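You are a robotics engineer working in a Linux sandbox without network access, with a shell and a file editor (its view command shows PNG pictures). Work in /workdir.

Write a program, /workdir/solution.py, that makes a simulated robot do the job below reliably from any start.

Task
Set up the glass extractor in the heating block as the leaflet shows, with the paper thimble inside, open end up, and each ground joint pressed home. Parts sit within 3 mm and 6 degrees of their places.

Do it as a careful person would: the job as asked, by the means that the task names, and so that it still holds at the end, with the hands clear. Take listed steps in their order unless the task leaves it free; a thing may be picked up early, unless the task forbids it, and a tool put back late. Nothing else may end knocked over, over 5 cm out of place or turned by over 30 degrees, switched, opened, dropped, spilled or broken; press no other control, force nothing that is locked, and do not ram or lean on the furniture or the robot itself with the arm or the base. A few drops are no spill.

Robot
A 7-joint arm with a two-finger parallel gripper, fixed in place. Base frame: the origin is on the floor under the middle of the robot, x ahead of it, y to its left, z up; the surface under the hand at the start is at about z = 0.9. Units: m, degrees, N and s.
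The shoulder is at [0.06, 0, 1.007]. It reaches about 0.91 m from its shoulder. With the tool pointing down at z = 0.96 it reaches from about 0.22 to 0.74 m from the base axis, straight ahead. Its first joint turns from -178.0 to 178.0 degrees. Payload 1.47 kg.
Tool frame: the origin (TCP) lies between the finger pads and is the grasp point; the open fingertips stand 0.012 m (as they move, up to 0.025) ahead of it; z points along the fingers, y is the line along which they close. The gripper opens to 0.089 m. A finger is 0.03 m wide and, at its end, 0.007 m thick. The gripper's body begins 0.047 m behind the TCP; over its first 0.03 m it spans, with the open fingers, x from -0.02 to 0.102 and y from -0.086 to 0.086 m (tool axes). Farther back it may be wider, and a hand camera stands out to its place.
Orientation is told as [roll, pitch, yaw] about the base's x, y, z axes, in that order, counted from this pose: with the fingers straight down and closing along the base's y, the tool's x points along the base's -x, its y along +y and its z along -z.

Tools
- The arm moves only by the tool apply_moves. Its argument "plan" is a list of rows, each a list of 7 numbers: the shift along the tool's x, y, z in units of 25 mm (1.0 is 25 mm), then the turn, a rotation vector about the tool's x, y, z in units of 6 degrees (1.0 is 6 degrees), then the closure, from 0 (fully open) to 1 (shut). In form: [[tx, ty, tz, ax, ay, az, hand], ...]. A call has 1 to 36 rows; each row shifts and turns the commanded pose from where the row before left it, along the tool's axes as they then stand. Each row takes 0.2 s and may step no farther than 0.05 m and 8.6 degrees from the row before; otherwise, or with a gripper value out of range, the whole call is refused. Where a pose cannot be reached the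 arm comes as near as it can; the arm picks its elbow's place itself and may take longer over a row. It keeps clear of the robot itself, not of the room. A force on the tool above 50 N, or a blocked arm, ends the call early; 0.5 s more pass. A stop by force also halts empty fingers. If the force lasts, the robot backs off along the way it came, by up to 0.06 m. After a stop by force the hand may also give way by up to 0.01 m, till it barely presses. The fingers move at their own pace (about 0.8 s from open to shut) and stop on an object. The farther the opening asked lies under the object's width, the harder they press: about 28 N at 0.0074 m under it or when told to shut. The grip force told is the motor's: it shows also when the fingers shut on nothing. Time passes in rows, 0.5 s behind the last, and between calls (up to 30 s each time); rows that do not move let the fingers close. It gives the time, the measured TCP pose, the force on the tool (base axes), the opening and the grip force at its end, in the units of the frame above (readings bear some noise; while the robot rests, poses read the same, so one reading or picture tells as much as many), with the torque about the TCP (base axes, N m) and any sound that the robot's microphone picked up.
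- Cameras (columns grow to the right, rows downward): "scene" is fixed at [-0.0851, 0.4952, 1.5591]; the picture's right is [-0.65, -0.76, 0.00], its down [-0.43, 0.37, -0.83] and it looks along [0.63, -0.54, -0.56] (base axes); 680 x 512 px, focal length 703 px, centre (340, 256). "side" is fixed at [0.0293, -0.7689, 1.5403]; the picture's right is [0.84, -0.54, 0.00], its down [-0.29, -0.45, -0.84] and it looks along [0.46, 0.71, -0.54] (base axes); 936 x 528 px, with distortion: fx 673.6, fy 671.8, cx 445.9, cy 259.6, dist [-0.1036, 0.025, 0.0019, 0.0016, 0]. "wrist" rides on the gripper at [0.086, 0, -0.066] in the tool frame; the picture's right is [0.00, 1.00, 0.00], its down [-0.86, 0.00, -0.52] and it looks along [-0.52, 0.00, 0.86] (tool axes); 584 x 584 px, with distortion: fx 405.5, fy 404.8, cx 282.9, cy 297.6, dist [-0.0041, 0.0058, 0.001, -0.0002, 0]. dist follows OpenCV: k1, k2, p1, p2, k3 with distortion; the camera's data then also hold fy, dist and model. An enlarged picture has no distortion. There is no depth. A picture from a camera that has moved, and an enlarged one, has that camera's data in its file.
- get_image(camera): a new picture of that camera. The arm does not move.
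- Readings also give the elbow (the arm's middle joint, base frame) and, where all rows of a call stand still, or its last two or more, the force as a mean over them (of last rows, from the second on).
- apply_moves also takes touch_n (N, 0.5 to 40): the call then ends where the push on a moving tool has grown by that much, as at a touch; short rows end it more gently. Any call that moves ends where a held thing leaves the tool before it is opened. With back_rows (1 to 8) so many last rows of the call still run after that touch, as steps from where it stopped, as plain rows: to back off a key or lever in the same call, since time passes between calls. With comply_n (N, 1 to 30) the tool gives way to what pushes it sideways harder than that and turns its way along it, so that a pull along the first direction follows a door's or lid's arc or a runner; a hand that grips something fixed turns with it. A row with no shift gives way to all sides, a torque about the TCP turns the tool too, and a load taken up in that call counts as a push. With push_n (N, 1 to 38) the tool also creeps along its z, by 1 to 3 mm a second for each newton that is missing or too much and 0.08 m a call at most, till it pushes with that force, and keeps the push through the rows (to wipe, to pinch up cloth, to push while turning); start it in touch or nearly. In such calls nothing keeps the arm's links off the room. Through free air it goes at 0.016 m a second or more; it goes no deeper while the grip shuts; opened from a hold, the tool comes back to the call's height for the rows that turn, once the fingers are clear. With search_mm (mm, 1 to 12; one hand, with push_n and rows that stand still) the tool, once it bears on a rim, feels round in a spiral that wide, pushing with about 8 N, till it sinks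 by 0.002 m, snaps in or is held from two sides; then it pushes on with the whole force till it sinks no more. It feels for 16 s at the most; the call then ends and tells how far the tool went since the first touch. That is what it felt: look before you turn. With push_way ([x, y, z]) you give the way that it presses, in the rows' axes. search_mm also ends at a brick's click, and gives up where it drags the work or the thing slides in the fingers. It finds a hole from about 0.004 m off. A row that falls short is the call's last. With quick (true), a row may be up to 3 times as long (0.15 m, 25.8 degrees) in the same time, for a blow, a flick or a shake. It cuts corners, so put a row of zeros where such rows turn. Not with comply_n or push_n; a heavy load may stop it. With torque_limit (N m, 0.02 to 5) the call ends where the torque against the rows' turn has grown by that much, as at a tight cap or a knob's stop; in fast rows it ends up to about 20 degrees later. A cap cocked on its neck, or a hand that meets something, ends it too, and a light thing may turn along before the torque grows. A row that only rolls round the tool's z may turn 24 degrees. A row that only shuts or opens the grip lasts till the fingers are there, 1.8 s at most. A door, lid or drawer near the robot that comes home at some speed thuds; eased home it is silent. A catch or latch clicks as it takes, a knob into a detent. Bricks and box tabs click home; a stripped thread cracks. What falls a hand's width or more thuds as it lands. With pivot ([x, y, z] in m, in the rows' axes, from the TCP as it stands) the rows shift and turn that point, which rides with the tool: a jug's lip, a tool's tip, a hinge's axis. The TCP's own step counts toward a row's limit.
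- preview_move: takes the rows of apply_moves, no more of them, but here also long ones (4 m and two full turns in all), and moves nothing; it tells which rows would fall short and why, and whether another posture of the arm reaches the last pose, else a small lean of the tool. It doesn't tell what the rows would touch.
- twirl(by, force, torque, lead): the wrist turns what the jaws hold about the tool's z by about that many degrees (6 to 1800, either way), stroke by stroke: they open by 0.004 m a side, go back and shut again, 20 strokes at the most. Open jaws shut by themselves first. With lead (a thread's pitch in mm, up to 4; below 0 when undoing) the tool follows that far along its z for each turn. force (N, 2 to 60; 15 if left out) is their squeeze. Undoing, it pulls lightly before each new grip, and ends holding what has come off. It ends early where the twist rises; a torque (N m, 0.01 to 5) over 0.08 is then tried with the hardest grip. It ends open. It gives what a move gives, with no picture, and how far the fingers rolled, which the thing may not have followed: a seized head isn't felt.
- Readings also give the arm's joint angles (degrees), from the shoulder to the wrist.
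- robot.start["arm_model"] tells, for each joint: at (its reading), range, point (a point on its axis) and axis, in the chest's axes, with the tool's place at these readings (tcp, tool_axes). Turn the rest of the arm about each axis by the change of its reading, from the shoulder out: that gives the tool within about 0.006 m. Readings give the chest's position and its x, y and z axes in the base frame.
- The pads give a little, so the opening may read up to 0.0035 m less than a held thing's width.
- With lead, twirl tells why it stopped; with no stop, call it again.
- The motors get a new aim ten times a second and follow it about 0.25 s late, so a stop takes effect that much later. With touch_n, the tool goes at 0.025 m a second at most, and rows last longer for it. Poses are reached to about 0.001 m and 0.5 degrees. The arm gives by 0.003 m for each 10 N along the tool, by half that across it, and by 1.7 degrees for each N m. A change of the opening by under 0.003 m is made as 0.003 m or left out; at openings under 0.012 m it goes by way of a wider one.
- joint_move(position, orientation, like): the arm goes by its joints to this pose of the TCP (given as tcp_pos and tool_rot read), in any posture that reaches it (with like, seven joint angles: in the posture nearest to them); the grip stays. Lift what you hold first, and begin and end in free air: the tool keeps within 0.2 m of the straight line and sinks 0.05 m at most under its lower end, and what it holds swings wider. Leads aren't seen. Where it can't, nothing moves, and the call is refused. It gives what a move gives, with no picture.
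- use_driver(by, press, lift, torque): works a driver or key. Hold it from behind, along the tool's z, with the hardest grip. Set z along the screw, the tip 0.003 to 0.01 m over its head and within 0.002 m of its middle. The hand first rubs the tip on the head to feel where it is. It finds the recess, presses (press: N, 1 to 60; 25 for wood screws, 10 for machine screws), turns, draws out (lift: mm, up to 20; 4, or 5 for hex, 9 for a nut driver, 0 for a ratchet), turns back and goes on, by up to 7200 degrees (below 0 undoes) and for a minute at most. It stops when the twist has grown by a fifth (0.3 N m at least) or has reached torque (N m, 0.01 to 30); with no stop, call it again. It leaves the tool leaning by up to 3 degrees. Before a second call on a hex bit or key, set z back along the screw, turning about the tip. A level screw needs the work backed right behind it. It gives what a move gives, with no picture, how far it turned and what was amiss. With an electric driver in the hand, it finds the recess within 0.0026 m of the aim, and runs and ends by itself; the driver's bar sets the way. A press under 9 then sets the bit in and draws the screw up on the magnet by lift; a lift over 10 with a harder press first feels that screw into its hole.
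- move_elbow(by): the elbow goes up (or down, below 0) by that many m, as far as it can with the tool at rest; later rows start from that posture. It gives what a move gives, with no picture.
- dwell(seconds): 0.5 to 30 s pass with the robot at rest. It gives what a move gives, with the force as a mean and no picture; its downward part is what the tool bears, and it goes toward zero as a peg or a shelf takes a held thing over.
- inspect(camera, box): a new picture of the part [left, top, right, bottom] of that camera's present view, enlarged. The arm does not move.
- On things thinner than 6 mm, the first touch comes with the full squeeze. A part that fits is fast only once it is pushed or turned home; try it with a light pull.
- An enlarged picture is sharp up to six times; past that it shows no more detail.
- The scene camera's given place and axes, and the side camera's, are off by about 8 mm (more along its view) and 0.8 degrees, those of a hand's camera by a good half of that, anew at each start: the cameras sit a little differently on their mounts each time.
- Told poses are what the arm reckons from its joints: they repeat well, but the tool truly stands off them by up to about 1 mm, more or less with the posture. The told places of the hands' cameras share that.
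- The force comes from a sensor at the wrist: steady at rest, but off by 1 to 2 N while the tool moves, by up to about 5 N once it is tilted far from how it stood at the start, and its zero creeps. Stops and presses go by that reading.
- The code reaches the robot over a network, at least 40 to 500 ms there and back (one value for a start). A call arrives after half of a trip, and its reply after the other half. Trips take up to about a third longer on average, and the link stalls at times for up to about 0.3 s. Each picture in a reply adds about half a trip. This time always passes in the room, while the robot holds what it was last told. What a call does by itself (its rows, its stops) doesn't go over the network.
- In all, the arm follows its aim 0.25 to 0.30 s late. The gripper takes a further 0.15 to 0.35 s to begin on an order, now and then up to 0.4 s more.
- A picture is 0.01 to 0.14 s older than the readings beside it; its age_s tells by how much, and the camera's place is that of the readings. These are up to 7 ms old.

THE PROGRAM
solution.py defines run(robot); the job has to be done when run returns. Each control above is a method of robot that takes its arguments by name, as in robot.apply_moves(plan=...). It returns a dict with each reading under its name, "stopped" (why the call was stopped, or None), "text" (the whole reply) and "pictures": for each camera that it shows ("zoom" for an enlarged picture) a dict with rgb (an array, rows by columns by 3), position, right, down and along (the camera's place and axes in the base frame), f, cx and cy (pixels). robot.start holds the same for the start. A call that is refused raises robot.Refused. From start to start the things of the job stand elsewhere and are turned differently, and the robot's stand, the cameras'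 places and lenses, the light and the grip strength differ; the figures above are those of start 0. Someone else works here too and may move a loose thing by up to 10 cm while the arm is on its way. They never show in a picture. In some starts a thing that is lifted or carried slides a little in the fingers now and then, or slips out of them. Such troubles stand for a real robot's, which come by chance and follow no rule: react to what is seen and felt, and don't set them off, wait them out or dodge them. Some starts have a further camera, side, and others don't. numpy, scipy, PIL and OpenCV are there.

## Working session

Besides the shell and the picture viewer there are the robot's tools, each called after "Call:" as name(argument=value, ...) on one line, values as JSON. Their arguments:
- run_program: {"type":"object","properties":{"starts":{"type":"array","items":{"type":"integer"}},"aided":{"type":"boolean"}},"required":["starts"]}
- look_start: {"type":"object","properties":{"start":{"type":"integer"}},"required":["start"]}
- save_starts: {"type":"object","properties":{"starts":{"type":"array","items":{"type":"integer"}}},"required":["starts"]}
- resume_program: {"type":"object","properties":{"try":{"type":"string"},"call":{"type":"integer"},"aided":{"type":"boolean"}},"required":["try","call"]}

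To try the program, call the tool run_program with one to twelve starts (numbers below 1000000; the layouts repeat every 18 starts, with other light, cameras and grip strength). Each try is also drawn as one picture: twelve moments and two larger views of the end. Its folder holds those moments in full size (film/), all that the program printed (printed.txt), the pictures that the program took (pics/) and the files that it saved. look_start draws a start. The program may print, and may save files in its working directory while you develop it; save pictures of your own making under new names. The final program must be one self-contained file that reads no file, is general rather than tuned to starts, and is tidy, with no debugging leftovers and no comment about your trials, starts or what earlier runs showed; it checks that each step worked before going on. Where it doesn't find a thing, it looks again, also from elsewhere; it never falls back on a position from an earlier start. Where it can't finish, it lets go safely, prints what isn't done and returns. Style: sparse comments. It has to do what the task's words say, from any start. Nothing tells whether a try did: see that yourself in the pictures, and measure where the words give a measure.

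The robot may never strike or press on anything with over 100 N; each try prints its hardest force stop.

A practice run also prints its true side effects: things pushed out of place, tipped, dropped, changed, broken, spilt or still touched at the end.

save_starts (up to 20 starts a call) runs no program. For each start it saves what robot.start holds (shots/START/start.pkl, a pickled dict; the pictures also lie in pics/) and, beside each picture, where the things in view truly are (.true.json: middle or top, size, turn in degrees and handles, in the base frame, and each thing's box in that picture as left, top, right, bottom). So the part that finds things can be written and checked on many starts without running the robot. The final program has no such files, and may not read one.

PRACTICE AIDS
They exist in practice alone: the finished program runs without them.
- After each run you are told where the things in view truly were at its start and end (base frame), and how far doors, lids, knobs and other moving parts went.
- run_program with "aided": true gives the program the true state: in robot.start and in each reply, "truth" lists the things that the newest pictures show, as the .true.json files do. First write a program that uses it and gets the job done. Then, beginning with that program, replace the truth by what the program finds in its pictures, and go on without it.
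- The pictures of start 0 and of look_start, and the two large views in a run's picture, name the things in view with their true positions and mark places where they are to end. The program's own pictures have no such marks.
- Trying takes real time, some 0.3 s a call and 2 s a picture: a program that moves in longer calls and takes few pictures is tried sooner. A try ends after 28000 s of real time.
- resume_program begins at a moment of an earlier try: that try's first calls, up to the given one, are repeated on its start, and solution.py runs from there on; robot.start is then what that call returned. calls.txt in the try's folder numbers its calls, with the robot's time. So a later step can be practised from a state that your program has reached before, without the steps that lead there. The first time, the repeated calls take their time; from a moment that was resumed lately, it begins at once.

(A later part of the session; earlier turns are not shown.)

View /workdir/tmp/a.png

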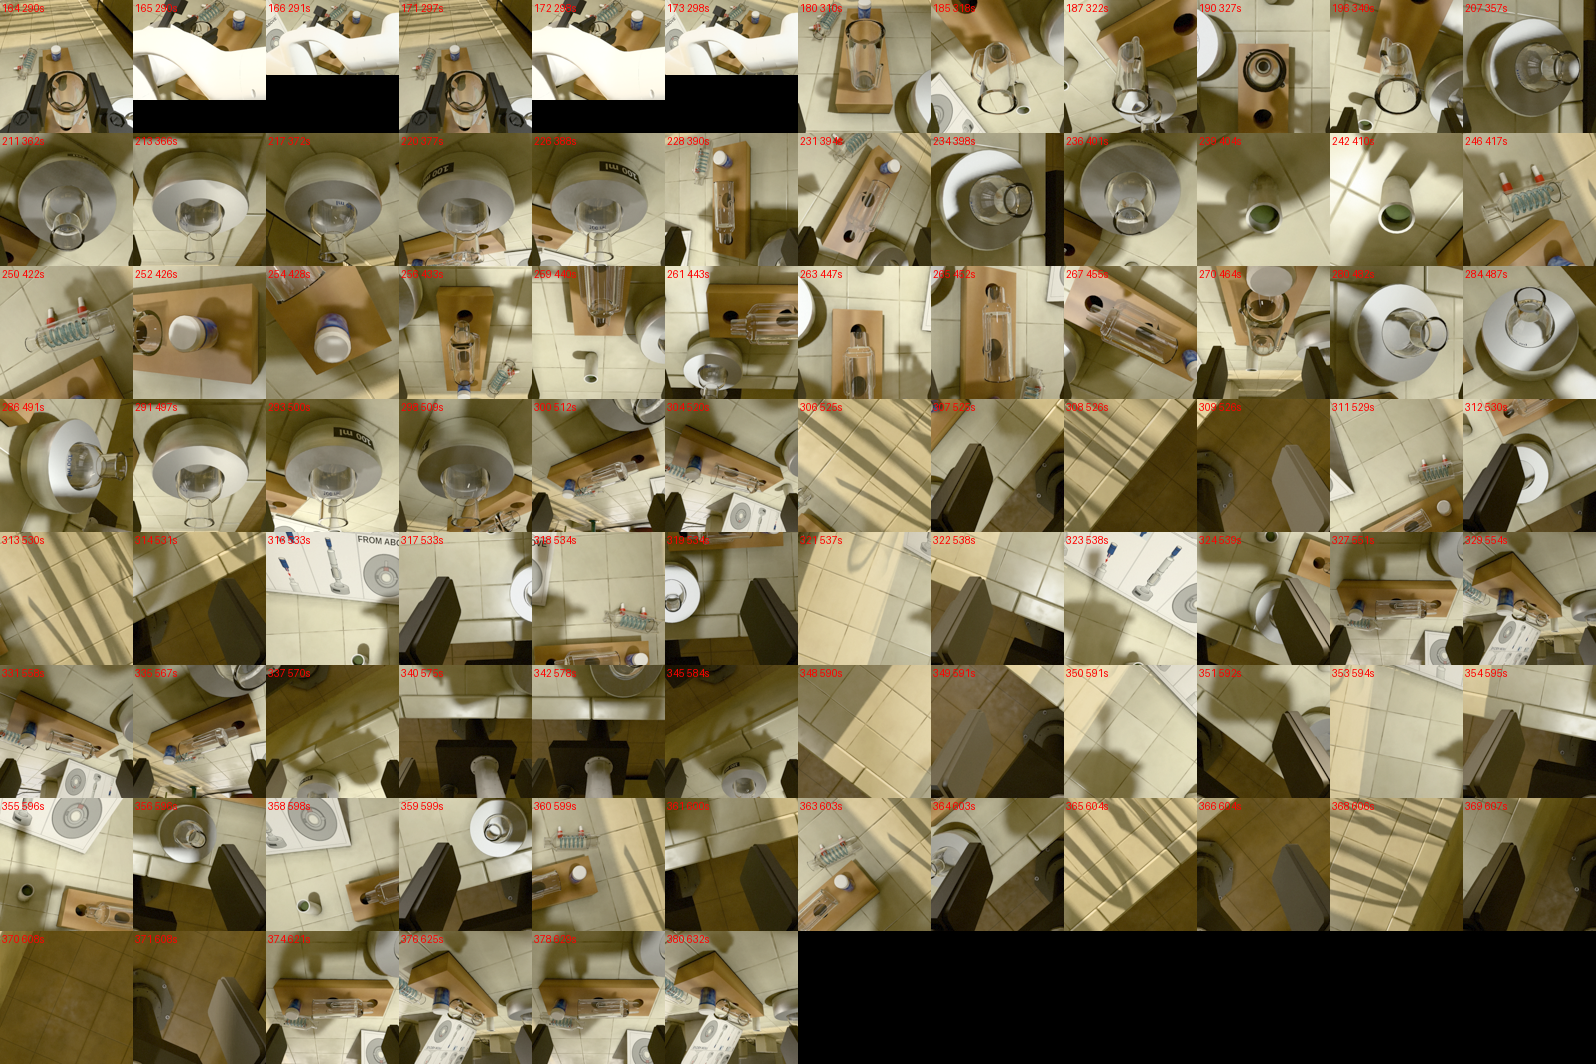

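```bash
cd /workdir && ls && ls src tmp | head -150 && wc -l src/* && cmp solution.py tmp/final_v3.py && echo same
```

```text
build.sh
data
dev.sh
final.sh
lg.sh
log.txt
pics
runs
shots
show.sh
sm.py
solution.py
src
start0
tmp
src:
a_geo.py
b_parts.py
base.py
c_vision.py
d_arm.py
dbg.py
e_robot.py
exp.py
f_find.py
g_plan.py
h_job.py
kin.py
viz.py
x_collect.py
x_dev.py
x_drop.py
x_drop2.py
x_drop3.py
x_fake.py
x_kick.py
x_ontop.py
x_release.py
x_survey.py

tmp:
a.png
b.png
c.png
c49.py
common.py
e1.py
e10.py
e11.py
e2.py
e3.py
e4.py
e5.py
e6.py
e60.py
e61.py
e62.py
e63.py
e64.py
e65.py
e7.py
e8.py
e9.py
ed.py
expo.py
f_find.bak
final.py
final_v1.py
final_v2.py
final_v3.py
ims.pkl
lay.py
m_scene0.png
m_scene1.png
m_scene2.png
m_side0.png
m_side1.png
m_side2.png
m_wrist0.png
m_wrist1.png
m_wrist2.png
o1.txt
o2.txt
pa.pkl
pb.pkl
r43.py
r57.py
r_body.png
r_lask.png
r_nser.png
src_before
src_before_tidy
src_ctx6
src_ctx8
src_ctx9
t1.py
t10.py
t100.py
t101.py
t102.py
t103.py
t11.py
t12.py
t13.py
t14.py
t15.py
t16.py
t17.py
t18.py
t19.py
t2.py
t20.py
t21.py
t22.py
t3.py
t30.py
t31.py
t32.py
t33.py
t34.py
t35.py
t36.py
t37.py
t38.py
t39.py
t4.py
t40.py
t41.py
t42.py
t43.pkl
t43.py
t44.py
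t45.py
t46.py
t47.py
t48.py
t49.pkl
t49.py
t5.py
t50.py
t51.pkl
t51.py
t52.py
t53.py
t53.txt
t54.py
t55.py
t56.py
t57.py
t57_a.pkl
t57_b.pkl
t6.py
t60.py
t61.py
t62.py
t63.py
t64.py
t65.py
t66.py
t67.pkl
t67.py
t68.py
t69.py
t7.py
t70.py
   117 src/a_geo.py
   239 src/b_parts.py
    28 src/base.py
   261 src/c_vision.py
   178 src/d_arm.py
    16 src/dbg.py
   163 src/e_robot.py
    45 src/exp.py
   291 src/f_find.py
   158 src/g_plan.py
   319 src/h_job.py
    48 src/kin.py
    23 src/viz.py
    35 src/x_collect.py
    50 src/x_dev.py
    20 src/x_drop.py
    22 src/x_drop2.py
    16 src/x_drop3.py
    19 src/x_fake.py
    18 src/x_kick.py
    14 src/x_ontop.py
    49 src/x_release.py
    25 src/x_survey.py
  2154 total
same
```

```bash
cd /workdir && cat src/f_find.py
```

```text
Sighting = namedtuple('Sighting', 'sureness pose views')
SURE_SCORES = {BLOCK: 0.3, HOLDER: 0.5, FLASK: 0.22, BODY: 0.39, THIMBLE: 0.33, CONDENSER: 0.48, TUBE: 0.27,
               FLASK.fallen: 0.34, THIMBLE.fallen: 0.35, TUBE.fallen: 0.5}
# Guesses per square metre, and how far (mm) one may be off to be still of use.
SEARCHES = {BLOCK: (2e4, 6), HOLDER: (1e5, 7), LEAFLET: (1e5, 8), BODY: (5e5, 3), CONDENSER: (2e5, 4),
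            FLASK.fallen: (5e5, 3), THIMBLE.fallen: (4e5, 3), TUBE.fallen: (3e5, 3)}


def upright(T):
    return T[..., 2, 2] > 0.98


def liberty(shape, T):
    """Ways in which a thing that rests so may be off, scaled to about 1 mm."""
    if not isinstance(shape, Part):
        return freedom(np.eye(3)[:2] * MM, [UP * 1.3 * MM / shape.span])
    axis = T[:3, 2]
    if T[2, 2] > 0.9999:
        return freedom(np.eye(3)[:2] * MM)
    across = unit(np.cross(axis, UP))
    return freedom([1.5 * MM * axis, MM * across, 0.25 * MM * UP], [0.025 * np.cross(axis, across), 0.008 * across])


def standing(spots):
    return frame(spots, UP, heading(RANDOM.uniform(0, 2 * np.pi, len(spots))))


def lying(part, spots, pitch=0.0):
    """Poses with random turns whose middle is one radius above each spot."""
    turn, roll = RANDOM.uniform(0, 2 * np.pi, (2, len(spots)))
    axis = heading(turn) * np.cos(pitch + 0 * turn)[:, None] + np.outer(np.sin(pitch + 0 * turn), UP)
    side = Rotation.from_rotvec(axis * roll[:, None]).apply(heading(turn + np.pi / 2))
    return frame(spots + UP * (part.radius - MM) - axis * part.length / 2, axis, side)


def rolled(poses, count):
    return (poses[:, None] @ frame(0.0, UP, heading(circle(count)))).reshape(-1, 4, 4)


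def search(shape, poses, views, tolerance, count=4):
    """The best few of many guesses, each improved, with their scores."""
    poses, _ = best_apart(shape, poses, support(shape, poses, views, tolerance, 3), 40 * count, 2 * tolerance)
    poses, scores = climb(shape, poses, views, tolerance * np.array([0.9, 0.6]), 30)
    poses, _ = best_apart(shape, poses, scores, 4 * count, 2 * tolerance)
    if isinstance(shape, Part):
        ends = twisted(poses, np.c_[0 * poses[:, :3, 3], np.pi * poses[:, :3, 0]], middle(shape, poses))
        poses = climb(shape, np.vstack([poses, ends[ends[:, 2, 2] > -0.9]]), views, tolerance * np.array([0.9, 0.6]))[0]
    poses, scores = climb(shape, poses, views, tolerance * np.array([0.6, 0.45, 0.35, 0.3]))
    return best_apart(shape, poses, scores, count, 2 * tolerance)


def best_roll(part, T, views, level):
    """The pose turned about its axis so that the part's rods are where the pictures show them."""
    poses = rolled(T[None], 720)
    scores = support(part.pointer if upright(T) else part.arms, poses, views, 0.5 * MM)
    scores = sum(np.roll(scores, k) for k in range(-2, 3)) / 5
    scores -= 60 * np.maximum(level - 0.003 - placed(poses, part.skin)[..., 2].min(1), 0)
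    return poses[scores.argmax()], scores.max()


def label_turn(T, views):
    """The block's turn as told by the dark label on its wall, and how plainly that label is seen."""
    out = heading(circle(720))
    wall = T[:3, 3] + BLOCK.radius * out + np.arange(14.5, 41)[:, None, None] * MM * UP
    dark, seen = np.zeros((2, len(out)))
    for view in views:
        grey = np.log(view.sample(view.project(wall)).mean(2) + 3)
        contrast = np.minimum(grey[:3].mean(0), grey[-3:].mean(0)) - np.percentile(grey[6:21], 20, axis=0)
        facing = (unit(view.camera[:3, 3] - wall[13]) * out).sum(1)
        weight = np.maximum(facing - 0.12, 0) * view.shows(wall[0]) * view.shows(wall[-1])
        dark, seen = dark + weight * (np.clip(contrast / 0.5, 0, 1) - 0.5), seen + weight
    window = (np.arange(len(out))[:, None] + np.arange(-48, 49)) % len(out)
    match = (dark / (seen + 0.02))[window].mean(1)
    best = match.argmax()
    return azimuth(out[best]) + np.pi / 2, 2 * match[best]


class Finder(Worker):
    """Finds the things and keeps their poses up to date."""

    def __init__(self, robot):
        super().__init__(robot)
        self.backdrop = []

    def spots(self, centres, reach, density):
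        low, high = np.min(centres, 0) - reach, np.max(centres, 0) + reach
        spots = RANDOM.uniform(low, high, (int(density * np.prod((high - low)[:2])), 3))
        spots[:, 2] = self.bench.level
        return spots[np.abs(np.hypot(spots[:, 0], spots[:, 1]) - 0.58) < 0.32]

    def seat(self, part):
        base, height, _ = SEATS[part]
        return shifted(frame(self.bench.poses[base][:3, 3], UP, self.bench.poses[BLOCK][:3, 0]), UP * height)

    def hole(self, part):
        return self.bench.poses[HOLDER] @ frame(HOLES[part])

    def resting(self, part, poses):
        """Those poses in which the part sinks into nothing and is borne on both sides of its middle."""
        gaps = self.bench.gaps(placed(poses, part.spine[:, :3]), PARTS) - part.spine[:, 3]
        lower, upper, least = gaps[:, :6].min(1), gaps[:, 5:].min(1), gaps.min(1)
        borne = (np.maximum(lower, upper) < 0.008) | (poses[:, 2, 2] == 0) & (least < 0.003)
        return poses[np.where(upright(poses), upper > -0.006, (least > -0.008) & borne)]

    def guesses(self, shape, spots, anyhow):
        """Poses in which a thing may rest at these spots: its usual ones, or all."""
        if shape is LEAFLET:
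            return frame(spots, UP, heading(azimuth(spots) - np.pi / 2 + RANDOM.uniform(-0.8, 0.8, len(spots))))
        if shape not in PARTS:
            return standing(spots)
        poses = [lying(shape, spots) if shape.rods else standing(spots)]
        if anyhow:
            gaps = self.bench.gaps(spots + UP * 0.04, PARTS)
            near = np.repeat(spots[gaps < 0.035], 4, 0)
            leaning = lying(shape, near, RANDOM.uniform(-1.1, 1.1, len(near)))
            raised = np.abs(leaning[:, 2, 2]) * (shape.length / 2 - 0.4 * shape.radius)
            leaning[:, 2, 3] += raised - RANDOM.uniform(0, 0.01, len(near))
            on_top = lying(shape, spots[gaps < 0.01] + UP * 2 * HOLDER.HALF[2])
            poses += [leaning, on_top, standing(spots[::8]) if shape.rods else lying(shape, spots)]
        poses = [self.resting(shape, kind) for kind in poses]
        places = [self.hole(shape)] if shape in HOLES else []
        places += [self.seat(shape)] if SEATS[shape][0] in self.bench.poses else []
        for T in places:
            if np.linalg.norm((spots - T[:3, 3])[:, :2], axis=1).min() < 0.02:
                poses.append(standing(T[:3, 3] + RANDOM.normal(size=(200, 3)) * [0.002, 0.002, 0]))
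        return np.vstack(poses)

    def candidates(self, shape, views, anyhow=False):
        model = shape.fallen if anyhow else shape
        density, tolerance = SEARCHES.get(model, (1e5, 3))
        bare = [shape] + [BLOCK, HOLDER] * (anyhow or shape is TUBE) + [BODY] * (not anyhow)
        for view in views:
            view.cover_only([placed(T, other.skin) for other, T in self.bench.poses.items() if other not in bare])
            view.forget(self.backdrop if shape in PARTS else [], self.bench.level)
        spots = self.spots([view.camera[:3, 3] for view in views], 0.3, density)
        batches = (self.guesses(shape, batch, anyhow) for batch in np.array_split(spots, len(spots) // 20000 + 1))
        poses = np.vstack([batch[np.argsort(-support(model, batch, views, tolerance * MM, 3))[:1500]]
                           for batch in batches])
        poses, scores = search(model, poses, views, tolerance * MM, 6)
        if shape is HOLDER:
            poses, scores = climb(shape, rolled(poses, 2), views, np.array([4, 3, 2]) * MM)
        return best_apart(shape, poses, scores, 4, 0.065 if shape.rods else 0.02)

    def nearby(self, shape, T, views):
        """The few poses near T that these pictures show best, each with the model that holds for it."""
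        if shape not in PARTS:
            return [(shape, climb(shape, T[None], views, np.array([6, 4, 3, 2]) * MM)[0][0])]
        near = climb(shape, np.tile(T, (30, 1, 1)), views, [3 * MM], 2)[0]
        spots = self.spots([middle(shape, T)], 0.025, 5e6 if shape.rods and not upright(T) else 2e6)
        poses = np.vstack([near, self.guesses(shape, spots, not shape.rods or abs(T[2, 2]) > 0.1)])
        kinds = {shape: poses} if shape.rods else {shape: poses[upright(poses)], shape.fallen: poses[~upright(poses)]}
        return [(model, pose) for model, poses in kinds.items() if len(poses)
                for pose in search(model, poses, views, 3 * MM)[0]]

    def gauge(self, shape, T, views):
        """The pose near T that these close pictures show best, and how surely."""
        results = []
        for model, pose in self.nearby(shape, T, views):
            # Glints lead to the body, but any glass has them, so they are no proof of it.
            thing = model.colourless() if shape is BODY else model, pose, 3 * liberty(shape, pose)
            (pose,), (score,), aligned, _ = fit([thing], views, (1.4, 1, 0.7, 0.5, 0.5))
            pose, rods = best_roll(shape, pose, aligned, self.bench.level) if shape.rods else (pose, 0)
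            results.append((pose, (score + 0.4 * rods) / SURE_SCORES[model]))
        return max(results, key=lambda result: result[1])

    def examine(self, shape, T):
        """Looks closely for a thing near T; a sureness of 1 leaves no doubt that it is there."""
        for _ in range(3):
            if shape is THIMBLE and T[2, 3] > self.bench.level + 0.08:
                dips = [90]
            else:
                dips = [52, 52, 52, 88] if upright(T) and shape.rods else [52, 52] if shape is TUBE else [65, 65]
            self.bench.poses[shape] = T
            views = self.close_ups(shape, T, dips)
            del self.bench.poses[shape]
            if len(views) < min(len(dips), 2):
                break
            guess, (T, sureness) = T, self.gauge(shape, T, views)
            self.note('confirm', shape, T, sureness)
            if np.linalg.norm(middle(shape, T) - middle(shape, guess)) < 0.02:
                return Sighting(sureness, T, views)
            if sureness < 0.6:
                break
        return Sighting(0.0, T, [])

    def hunt(self, shape, views):
        found = [self.candidates(shape, views, anyhow) for anyhow in ([False, True] if shape in PARTS else [False])]
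        poses, scores = best_apart(shape, *(np.concatenate(each) for each in zip(*found)), 6, 0.02)
        self.note('candidate', shape, poses[0], scores[0], scores * 10)
        return poses[scores > 0.1]

    def leads(self, shape):
        """Where a thing may be: first where it was last seen or put, then all over the bench."""
        yield from [T for other, T in self.bench.ghosts if other is shape]
        for sweep in range(3):
            yield from self.hunt(shape, self.overview(sweep))

    def locate(self, shape):
        self.set_opening(OPEN)
        if shape in self.bench.poses:
            self.bench.ghosts.insert(0, (shape, self.bench.poses.pop(shape)))
        best = Sighting(0.0, None, [])
        for T in self.leads(shape):
            best = max(best, self.examine(shape, T), key=lambda sighting: sighting.sureness)
            if best.sureness >= 1:
                break
        if best.sureness < 0.7:
            raise Trouble(f'the {shape.name} is nowhere to be seen')
        self.bench.poses[shape] = best.pose
        self.bench.ghosts = [ghost for ghost in self.bench.ghosts if ghost[0] is not shape]
        if shape is BLOCK:
            self.read_label(best.views)

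    def calibrate(self, shapes, views, widths):
        things = [(shape, self.bench.poses[shape], 10 * liberty(shape, self.bench.poses[shape])) for shape in shapes]
        found = fit(things, views, widths, self.wrist.error, 0.002)
        self.wrist.error, self.bench.level = found.mount, found.poses[0][2, 3]
        self.bench.poses.update(zip(shapes, found.poses))
        for view in views:
            view.camera = view.told @ found.mount

    def align(self, camera):
        """Finds how a fixed camera truly stands, from the large things, and tells whether that worked."""
        things = [(shape, self.bench.poses[shape], np.zeros((0, 6))) for shape in (BLOCK, HOLDER, LEAFLET)]
        spots = self.spots([middle(shape, T) for shape, T, _ in things], 0.1, 1e4)
        u, v = camera.lens.project(spots[camera.lens.shows(spots)]).astype(int).T
        camera.table_colour = np.median(camera.lens.logarithm()[v, u], 0)
        views = [self.picture_from(camera, middle(shape, T), 0.8 * shape.span + 0.04) for shape, T, _ in things]
        shifts = np.c_[(*grid(*[np.arange(-42, 43, 2) * MM] * 2),)] @ camera.lens.told[:3, :2].T
        scores = sum(support(shape, shifted(T, shifts), [view], 3 * MM) for (shape, T, _), view in zip(things, views))
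        for view in views:
            view.camera, view.doubt = shifted(view.camera, -shifts[scores.argmax()]), 0.0
        rough = np.linalg.inv(views[0].told) @ views[0].camera
        _, scores, _, camera.error = fit(things, views, (5, 4, 3, 2, 1.4, 1, 0.7, 0.7), rough)
        self.note('align', BLOCK, self.bench.poses[BLOCK], camera.name, *scores, camera.error[:3, 3] * 1000, np.degrees(turn_between(np.eye(4), camera.error)))
        return np.median(scores) > 0.3

    def read_label(self, views):
        T = self.bench.poses[BLOCK]
        for dip in (35, 45, None):
            turn, plain = label_turn(T, views)
            if plain > 0.6:
                self.bench.poses[BLOCK] = frame(T[:3, 3], UP, heading(turn))
                return
            if dip:
                views = views + self.close_ups(BLOCK, T, [dip] * 4)
        raise Trouble('the label on the block cannot be read')

    def first_look(self):
        """Finds everything roughly, and how the hand camera sits on its mount; gives the overview."""
        self.bench.poses, self.bench.ghosts = {}, []
        for sweep in range(3):
            views = self.overview(sweep)
            self.wrist.table_colour = np.median([view.table_colour for view in views], 0)
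            for view in views:
                view.table_colour = self.wrist.table_colour
            for shape in (BLOCK, HOLDER, LEAFLET):
                poses, scores = self.candidates(shape, views)
                self.note('survey', shape, poses[0], scores[0])
                if scores[0] > 0.25:
                    self.bench.poses[shape] = poses[0]
            if len(self.bench.poses) == 3:
                break
        else:
            raise Trouble('the block, the holder or the leaflet is nowhere to be seen')
        for view in views:
            view.cover_only([])
        self.calibrate([BLOCK, HOLDER, LEAFLET], views, (6, 4, 3, 2, 1.4, 1))
        self.bench.poses[TUBE] = self.hole(TUBE)
        for part in (CONDENSER, FLASK, THIMBLE, BODY):
            poses, scores = self.candidates(part, views)
            self.note('survey', part, poses[0], scores[0])
            self.bench.poses[part] = poses[0]
        for view in views:
            view.cover_only([])
        close = self.close_ups(BLOCK, self.bench.poses[BLOCK], [52] * 4)
        self.calibrate([BLOCK, HOLDER], views + close, (3, 2, 1.4, 1, 0.7, 0.5, 0.5))
        self.read_label(close)
        self.note('calibrated', BLOCK, self.bench.poses[BLOCK], 0)
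        return views

    def survey(self):
        views = self.first_look()
        for shape in (HOLDER, BODY, CONDENSER, THIMBLE, TUBE):
            self.locate(shape)
        for view in views:
            view.cover_only([placed(T, shape.skin) for shape, T in self.bench.poses.items() if shape is not LEAFLET])
        self.backdrop = views
        self.park()
        cameras = [Camera(self.robot, name) for name in self.robot.start['pictures'] if name != 'wrist']
        self.fixed = [camera for camera in cameras if self.align(camera)]
```

```bash
cd /workdir && cat src/h_job.py
```

```text
class Job(Planner):
    def __init__(self, robot):
        super().__init__(robot)
        self.surveyed, self.done, self.doubted = False, 0, []

    def lift(self, by, **options):
        return self.slide(shifted(self.tool, UP * by), **options)

    def centred(self, T):
        """A part's pose in the tool frame once the jaws have shut on it."""
        in_hand = np.linalg.inv(self.tool) @ T
        if abs(in_hand[1, 2]) < 0.7:
            in_hand = frame(in_hand[:3, 3] * [1, 0, 1], in_hand[:3, 2] * [1, 0, 1], in_hand[:3, 0])
        return in_hand

    def views_of(self, shape, T, beyond=0.0):
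        centre, span = middle(shape, T), shape.span + beyond
        return [self.picture_of(centre, span + 0.025),
                *(self.picture_from(camera, centre, span + 0.03) for camera in self.fixed)]

    def miss(self, shape, elsewhere=()):
        """Breaks off for a thing that seems to have moved, unless a closer look has already cleared such a doubt."""
        place = self.bench.poses[shape][:3, 3]
        if not any(np.linalg.norm(place - cleared) < 0.005 for cleared in self.doubted):
            self.doubted.append(place)
            self.bench.ghosts += [(shape, T) for T in elsewhere]
            raise Trouble(f'the {shape.name} is no longer in its place')

    def expect(self, part, views):
        T = self.bench.poses[part]
        model = part if upright(T) else part.fallen
        score = climb(model, T[None], views, np.array([2, 1.4, 1]) * MM)[1][0]
        self.note('hover', part, T, score)
        if score < (0.12 if model is part else 0.22):
            self.miss(part)

    def expect_block(self):
        T = self.bench.poses[BLOCK]
        views = self.views_of(BLOCK, T, 0.07)
        poses, scores = search(BLOCK, standing(self.spots([T[:3, 3]], 0.11, 1e5)), views, 5 * MM)
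        self.note('block', BLOCK, poses[0], scores * 10, np.linalg.norm(poses[:, :3, 3] - T[:3, 3], axis=1) * 1000)
        if scores[0] > 0.25 and np.linalg.norm(poses[0, :3, 3] - T[:3, 3]) > 0.008:
            self.miss(BLOCK, poses[:1])

    def draw_to_middle(self, squeeze, opening):
        """Takes a standing part just off the table and sets it back, midway between the fingers."""
        self.set_opening(squeeze)
        self.lift(0.003)
        self.lift(-0.002)
        self.set_opening(opening)
        self.lift(-0.001)

    def grasp(self, move):
        part, T = move.part, self.bench.poses[move.part]
        self.set_opening(move.opening)
        if not self.travel(shifted(T @ move.grip, UP * 0.05), move.over_part):
            raise Trouble(f'there is no way to the {part.name}')
        views = [self.picture_of(middle(part, T), part.span + 0.015)]
        self.expect(part, views)
        # A thimble that is cocked between the pads jumps aside when it is let go, so it is gripped dead centre.
        delicate = part is THIMBLE and move.final
        if delicate:
            T = fit([(part, T, liberty(part, T))], views, (1, 0.7, 0.5)).poses[0]
        self.slide(shifted(T @ move.grip, UP * 0.04))
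        if not self.slide(T @ move.grip, touch_n=8):
            self.lift(0.05)
            raise Trouble(f'the fingers met something at the {part.name}')
        squeeze = move.width - 0.004 if part is THIMBLE else 0
        if delicate:
            self.draw_to_middle(squeeze, move.width + 0.003)
        width = self.set_opening(squeeze)
        if not -0.0045 < width - move.width < 0.003 or self.reading['grip_force'] < 4:
            self.set_opening(move.opening)
            self.lift(0.05)
            raise Trouble(f'the fingers missed the {part.name}')
        self.held, self.in_hand, self.held_width = part, self.centred(T), width
        self.ends = [T, move.goal]
        self.vacated.append(middle(part, T))
        del self.bench.poses[part]

    def gauge_held(self, doubtful=False):
        """Measures how the part lies in the fingers, and tells how far its foot has moved there."""
        part, T, tool = self.held, self.tool @ self.in_hand, self.tool
        views = self.views_of(part, T)
        axis, jaws, lever = T[:3, 2], tool[:3, 1], middle(part, T) - tool[:3, 3]
        across = np.cross(jaws, axis)
        ways = np.vstack([freedom([axis * MM, across * 0.5 * MM]),
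                          *(np.r_[np.cross(turn, lever), turn] for turn in (jaws * 0.02, across * 0.004))])
        amounts = RANDOM.normal(size=(5000, 4)) * RANDOM.uniform(0, 1, (5000, 1)) * [10, 10, 18, 5]
        guesses = twisted(T, amounts @ ways, middle(part, T))
        possible = contact(part, np.linalg.inv(tool) @ guesses, self.held_width) > 0
        amounts, guesses = amounts[possible], guesses[possible]
        # Colours find a part that has moved far, but only its edges tell whether it has moved at all.
        bare = part.colourless()
        unlikely = 0.003 * np.linalg.norm(amounts, axis=1)
        scores = [support(shape, guesses, views, 1.5 * MM) - unlikely for shape in (part, bare)]
        guesses = np.vstack([best_apart(part, guesses, score, 8, 2 * MM)[0] for score in scores])
        guesses, scores = climb(bare, guesses, views, np.array([1.4, 1, 0.7, 0.5]) * MM, ways=ways)
        guesses, _ = best_apart(part, guesses, scores, 3, 2 * MM)
        fits = [fit([(bare, pose, ways)], views, (1, 0.7, 0.5, 0.5)) for pose in (T, *guesses)]
        scores = [sum(view.best_evidence(bare, pose) for view in aligned) for (pose,), _, aligned, _ in fits]
        poses, gripped = np.array([each.poses[0] for each in fits]), local(T, tool[None, :3, 3])
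        scores -= 12 * np.abs((placed(poses, gripped)[:, 0] - tool[:3, 3]) @ across)
        scores -= contact(part, np.linalg.inv(tool) @ poses, self.held_width) == 0
        scores[0] += 0.1 if doubtful else 0.13
        found = poses[np.argmax(scores)]
        self.note('held', part, found, scores[0] - (0.1 if doubtful else 0.13), max(scores[1:]), local(T, fits[0].poses[0][:3, 3]) * 1000, local(T, fits[1 + np.argmax(scores[1:])].poses[0][:3, 3]) * 1000, np.degrees(turn_between(T, found)))
        self.in_hand = np.linalg.inv(tool) @ found
        return np.linalg.norm(found[:3, 3] - T[:3, 3])

    def aim(self, goal, doubtful):
        """Brings the held part, wherever it now lies in the fingers, to this pose."""
        part = self.held
        for _ in range(3):
            tool = goal @ np.linalg.inv(self.in_hand)
            room = self.bench.room(np.array([tool, shifted(tool, -UP * 0.02)]), hand(self.held_width)).min()
            if room < -0.001 or not self.slide(tool):
                raise Trouble(f'the {part.name} has slid too far in the fingers')
            if self.gauge_held(doubtful) < 0.002:
                break
            doubtful = True
        if part is THIMBLE and goal[2, 3] > self.bench.level + 0.12:
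            views = self.views_of(BODY, self.bench.poses[BODY])
            for view in views:
                view.cover_only([placed(goal, part.skin)])
            self.expect(BODY, views)

    def lower(self, goal, depth, rise, aloft=False):
        """Lets the held part down into its place, feeling round for the opening if it lands on the rim."""
        offsets = np.vstack([np.zeros((2, 3)), 0.002 * heading(circle(5)), 0.0042 * heading(circle(9))])
        for count, offset in enumerate(offsets if depth else offsets[:1]):
            if count in (0, 1, 7):
                self.aim(shifted(goal, UP * rise), doubtful=count > 0)
            tool = shifted(goal, offset) @ np.linalg.inv(self.in_hand)
            self.slide(shifted(tool, UP * (depth + 0.012)))
            self.slide(shifted(tool, UP * (0.002 if aloft else -0.008)), step=0.004, touch_n=4)
            if aloft and not self.reading['stopped']:
                self.slide(tool, touch_n=4)
            proud = self.tool[2, 3] - tool[2, 3]
            self.note('lower', self.held, self.tool @ self.in_hand, proud * 1000, offset * 1000)
            if not (aloft or self.reading['stopped']):
                break
            if proud < (0.6 * depth if depth else 0.02):
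                return
            self.lift(0.008)
        self.slide(shifted(goal, UP * rise) @ np.linalg.inv(self.in_hand))
        raise Trouble(f'the {self.held.name} does not go into its place')

    def push(self, force, rows=4):
        return self.rows(np.zeros((rows, 6)), push_n=force, push_way=(-self.tool[2, :3]).tolist())['text']

    def press_home(self):
        """Presses on the held part until every joint below it has been heard to snap in."""
        top = self.tool[2, 3]
        for force in (22, 30, 34, 38):
            if self.snaps < JOINTS[self.held] and self.tool[2, 3] > top - 0.02:
                self.push(force)
        self.push(2)

    def release(self, opening, rise):
        part, self.held = self.held, None
        self.bench.poses[part] = self.tool @ self.in_hand
        self.set_opening(opening)
        self.lift(rise)

    def carry(self, move):
        self.note('move', move.part, move.goal, move)
        self.grasp(move)
        self.lift(0.05, step=0.012)
        if not upright(self.ends[0]):
            self.gauge_held()
        if not self.travel(shifted(move.goal @ move.grip, UP * move.rise), move.over_goal):
            raise Trouble(f'there is no way to carry the {move.part.name}')
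        if move.final and move.part is FLASK:
            self.expect_block()
        self.lower(move.goal, move.depth, move.rise, aloft=move.final and move.part is THIMBLE)
        # The condenser cannot be turned by itself once it is fast, so it is pressed only after a look at its turn.
        if move.final and move.part in (BODY, TUBE):
            self.press_home()
        self.release(move.opening, move.rise)
        self.bench.poses[move.part] = self.seat(move.part) if move.final else move.goal

    def set_down(self):
        """Puts the held part wherever it is safe."""
        part, grip, width = self.held, np.linalg.inv(self.in_hand), np.full(999, self.held_width)
        choices = [self.beds(part, side * grip[:3, 1]) for side in (1, -1)]
        for places in choices + [self.stands(part)] if part in HOLES else [self.stands(part)] + choices:
            costs, postures = self.handling(places.goals @ grip, width[:len(places.goals)], 0.004, places.rise, part)
            for k in np.argsort(costs + places.costs)[:4]:
                above = shifted(places.goals[k] @ grip, UP * places.rise)
                if np.isfinite(costs[k]) and self.travel(above, postures[k]):
                    self.lower(places.goals[k], places.depth, places.rise)
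                    return self.release(self.held_width + 0.008, places.rise)
        raise Trouble(f'there is no place to put the {part.name}')

    def let_go(self):
        """Frees the hand after something went wrong."""
        for _ in range(2):
            with suppress(Trouble):
                if self.held:
                    self.set_down()
        if self.held:
            self.held, part = None, self.held
            self.lift(self.bench.level - placed(self.tool @ self.in_hand, part.skin)[:, 2].min(), touch_n=4)
            self.bench.poses[part] = self.tool @ self.in_hand
            self.set_opening(self.held_width + 0.012)
        if self.bench.room(self.tool[None], hand(OPEN))[0] < 0.04:
            self.lift(0.06, touch_n=10)

    def seated(self, part):
        T, seat = self.bench.poses[part], self.seat(part)
        return upright(T) and np.linalg.norm(T[:3, 3] - seat[:3, 3]) < (0.008 if part is THIMBLE else 0.004)

    def keyed(self, part):
        """The parts whose turn matters and is set by turning this one."""
        fast = part in JOINTS and self.snaps >= JOINTS[part]
        return [each for each in (BODY, CONDENSER) if each is part or fast and JOINTS[each] < JOINTS[part]]

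    def skew(self, part):
        right = azimuth(self.bench.poses[BLOCK][:3, 0])
        return np.mean([wrap(azimuth(self.bench.poses[each][:3, 0]) - right) for each in self.keyed(part)] or [0])

    def flaw(self, part):
        if abs(self.skew(part)) > np.radians(3):
            return f'the {part.name} is turned by {np.degrees(self.skew(part)):.0f} degrees'
        if self.snaps < JOINTS.get(part, 0):
            return f'the joint of the {part.name} was not heard to go home'
        return None

    def turned(self, part, angle):
        """The poses of a seated part and of all that is fast to it, after a turn about the stack's axis."""
        return {each: self.bench.poses[each] @ frame(0.0, UP, heading(angle)) for each in [part, *self.keyed(part)]}

    def look_below(self, part):
        """Measures anew how the part that is fast under this one is turned, as it may have crept round."""
        base = SEATS[part][0]
        if base in self.keyed(part):
            T = self.bench.poses[base]
            found = self.examine(base, T)
            self.bench.poses[base] = T
            crept = wrap(azimuth(found.pose[:3, 0]) - azimuth(T[:3, 0]))
            if found.sureness >= 1 and abs(crept) < np.radians(15):
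                self.bench.poses.update(self.turned(base, crept))

    def settle(self, part):
        """Turns a seated part right and presses it home."""
        goals = self.turned(part, -self.skew(part))
        move = self.plan(part, Places(goals[part][None], np.zeros(1), 0.0, 0.05))
        if move:
            self.note('move', part, move.goal, move)
            self.grasp(move)
            self.slide(shifted(move.goal @ move.grip, UP * MM), step=0.0003)
            self.press_home()
            self.release(move.opening, move.rise)
            self.bench.poses.update(goals)

    def install(self, part):
        settled = 0
        for _ in range(10):
            self.locate(part)
            if self.seated(part):
                self.look_below(part)
                if not self.flaw(part) or settled == 3:
                    return
                settled += 1
                self.settle(part)
            else:
                move = self.next_move(part)
                if not move:
                    raise Trouble(f'the {part.name} cannot be gripped where it is')
                self.carry(move)
        raise Trouble(f'the {part.name} does not get to its place')

    def take_stock(self):
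        """Looks at how much of the stack still stands, and where the other parts are."""
        self.locate(BLOCK)
        for part in PARTS[:self.done]:
            self.bench.poses[part] = self.seat(part)
        self.locate(HOLDER)
        for part in PARTS[:self.done][::-1]:
            if part is not THIMBLE:
                self.locate(part)
                if self.seated(part):
                    break
                self.done = PARTS.index(part)
        for part in PARTS[self.done + 1:]:
            self.locate(part)

    def work(self):
        if self.surveyed:
            self.let_go()
            self.take_stock()
        else:
            self.survey()
            self.surveyed = True
        for part in PARTS[self.done:]:
            self.install(part)
            self.done += 1

    def finish(self):
        """Takes the hand away and tells what is not done."""
        with suppress(Trouble, self.robot.Refused):
            self.let_go()
            self.park()
        flaws = [self.flaw(part) for part in PARTS[:self.done] if {BLOCK, *self.keyed(part)} <= set(self.bench.poses)]
        return [flaw for flaw in flaws if flaw] + [f'the {part.name} is not in its place' for part in PARTS[self.done:]]


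def run(robot):
    job = Job(robot)
    for _ in range(12):
        try:
            job.work()
            break
        except (Trouble, robot.Refused, LookupError, ValueError) as trouble:
            print(f'Setback: {trouble}.')
            job.note('trouble', BLOCK, np.eye(4), str(trouble) if isinstance(trouble, Trouble) else 'EXC ' + traceback.format_exc()[-400:].replace('\n', ' '))
    undone = job.finish()
    print(f'Not done: {"; ".join(undone)}.' if undone else 'The extractor is set up.')
```

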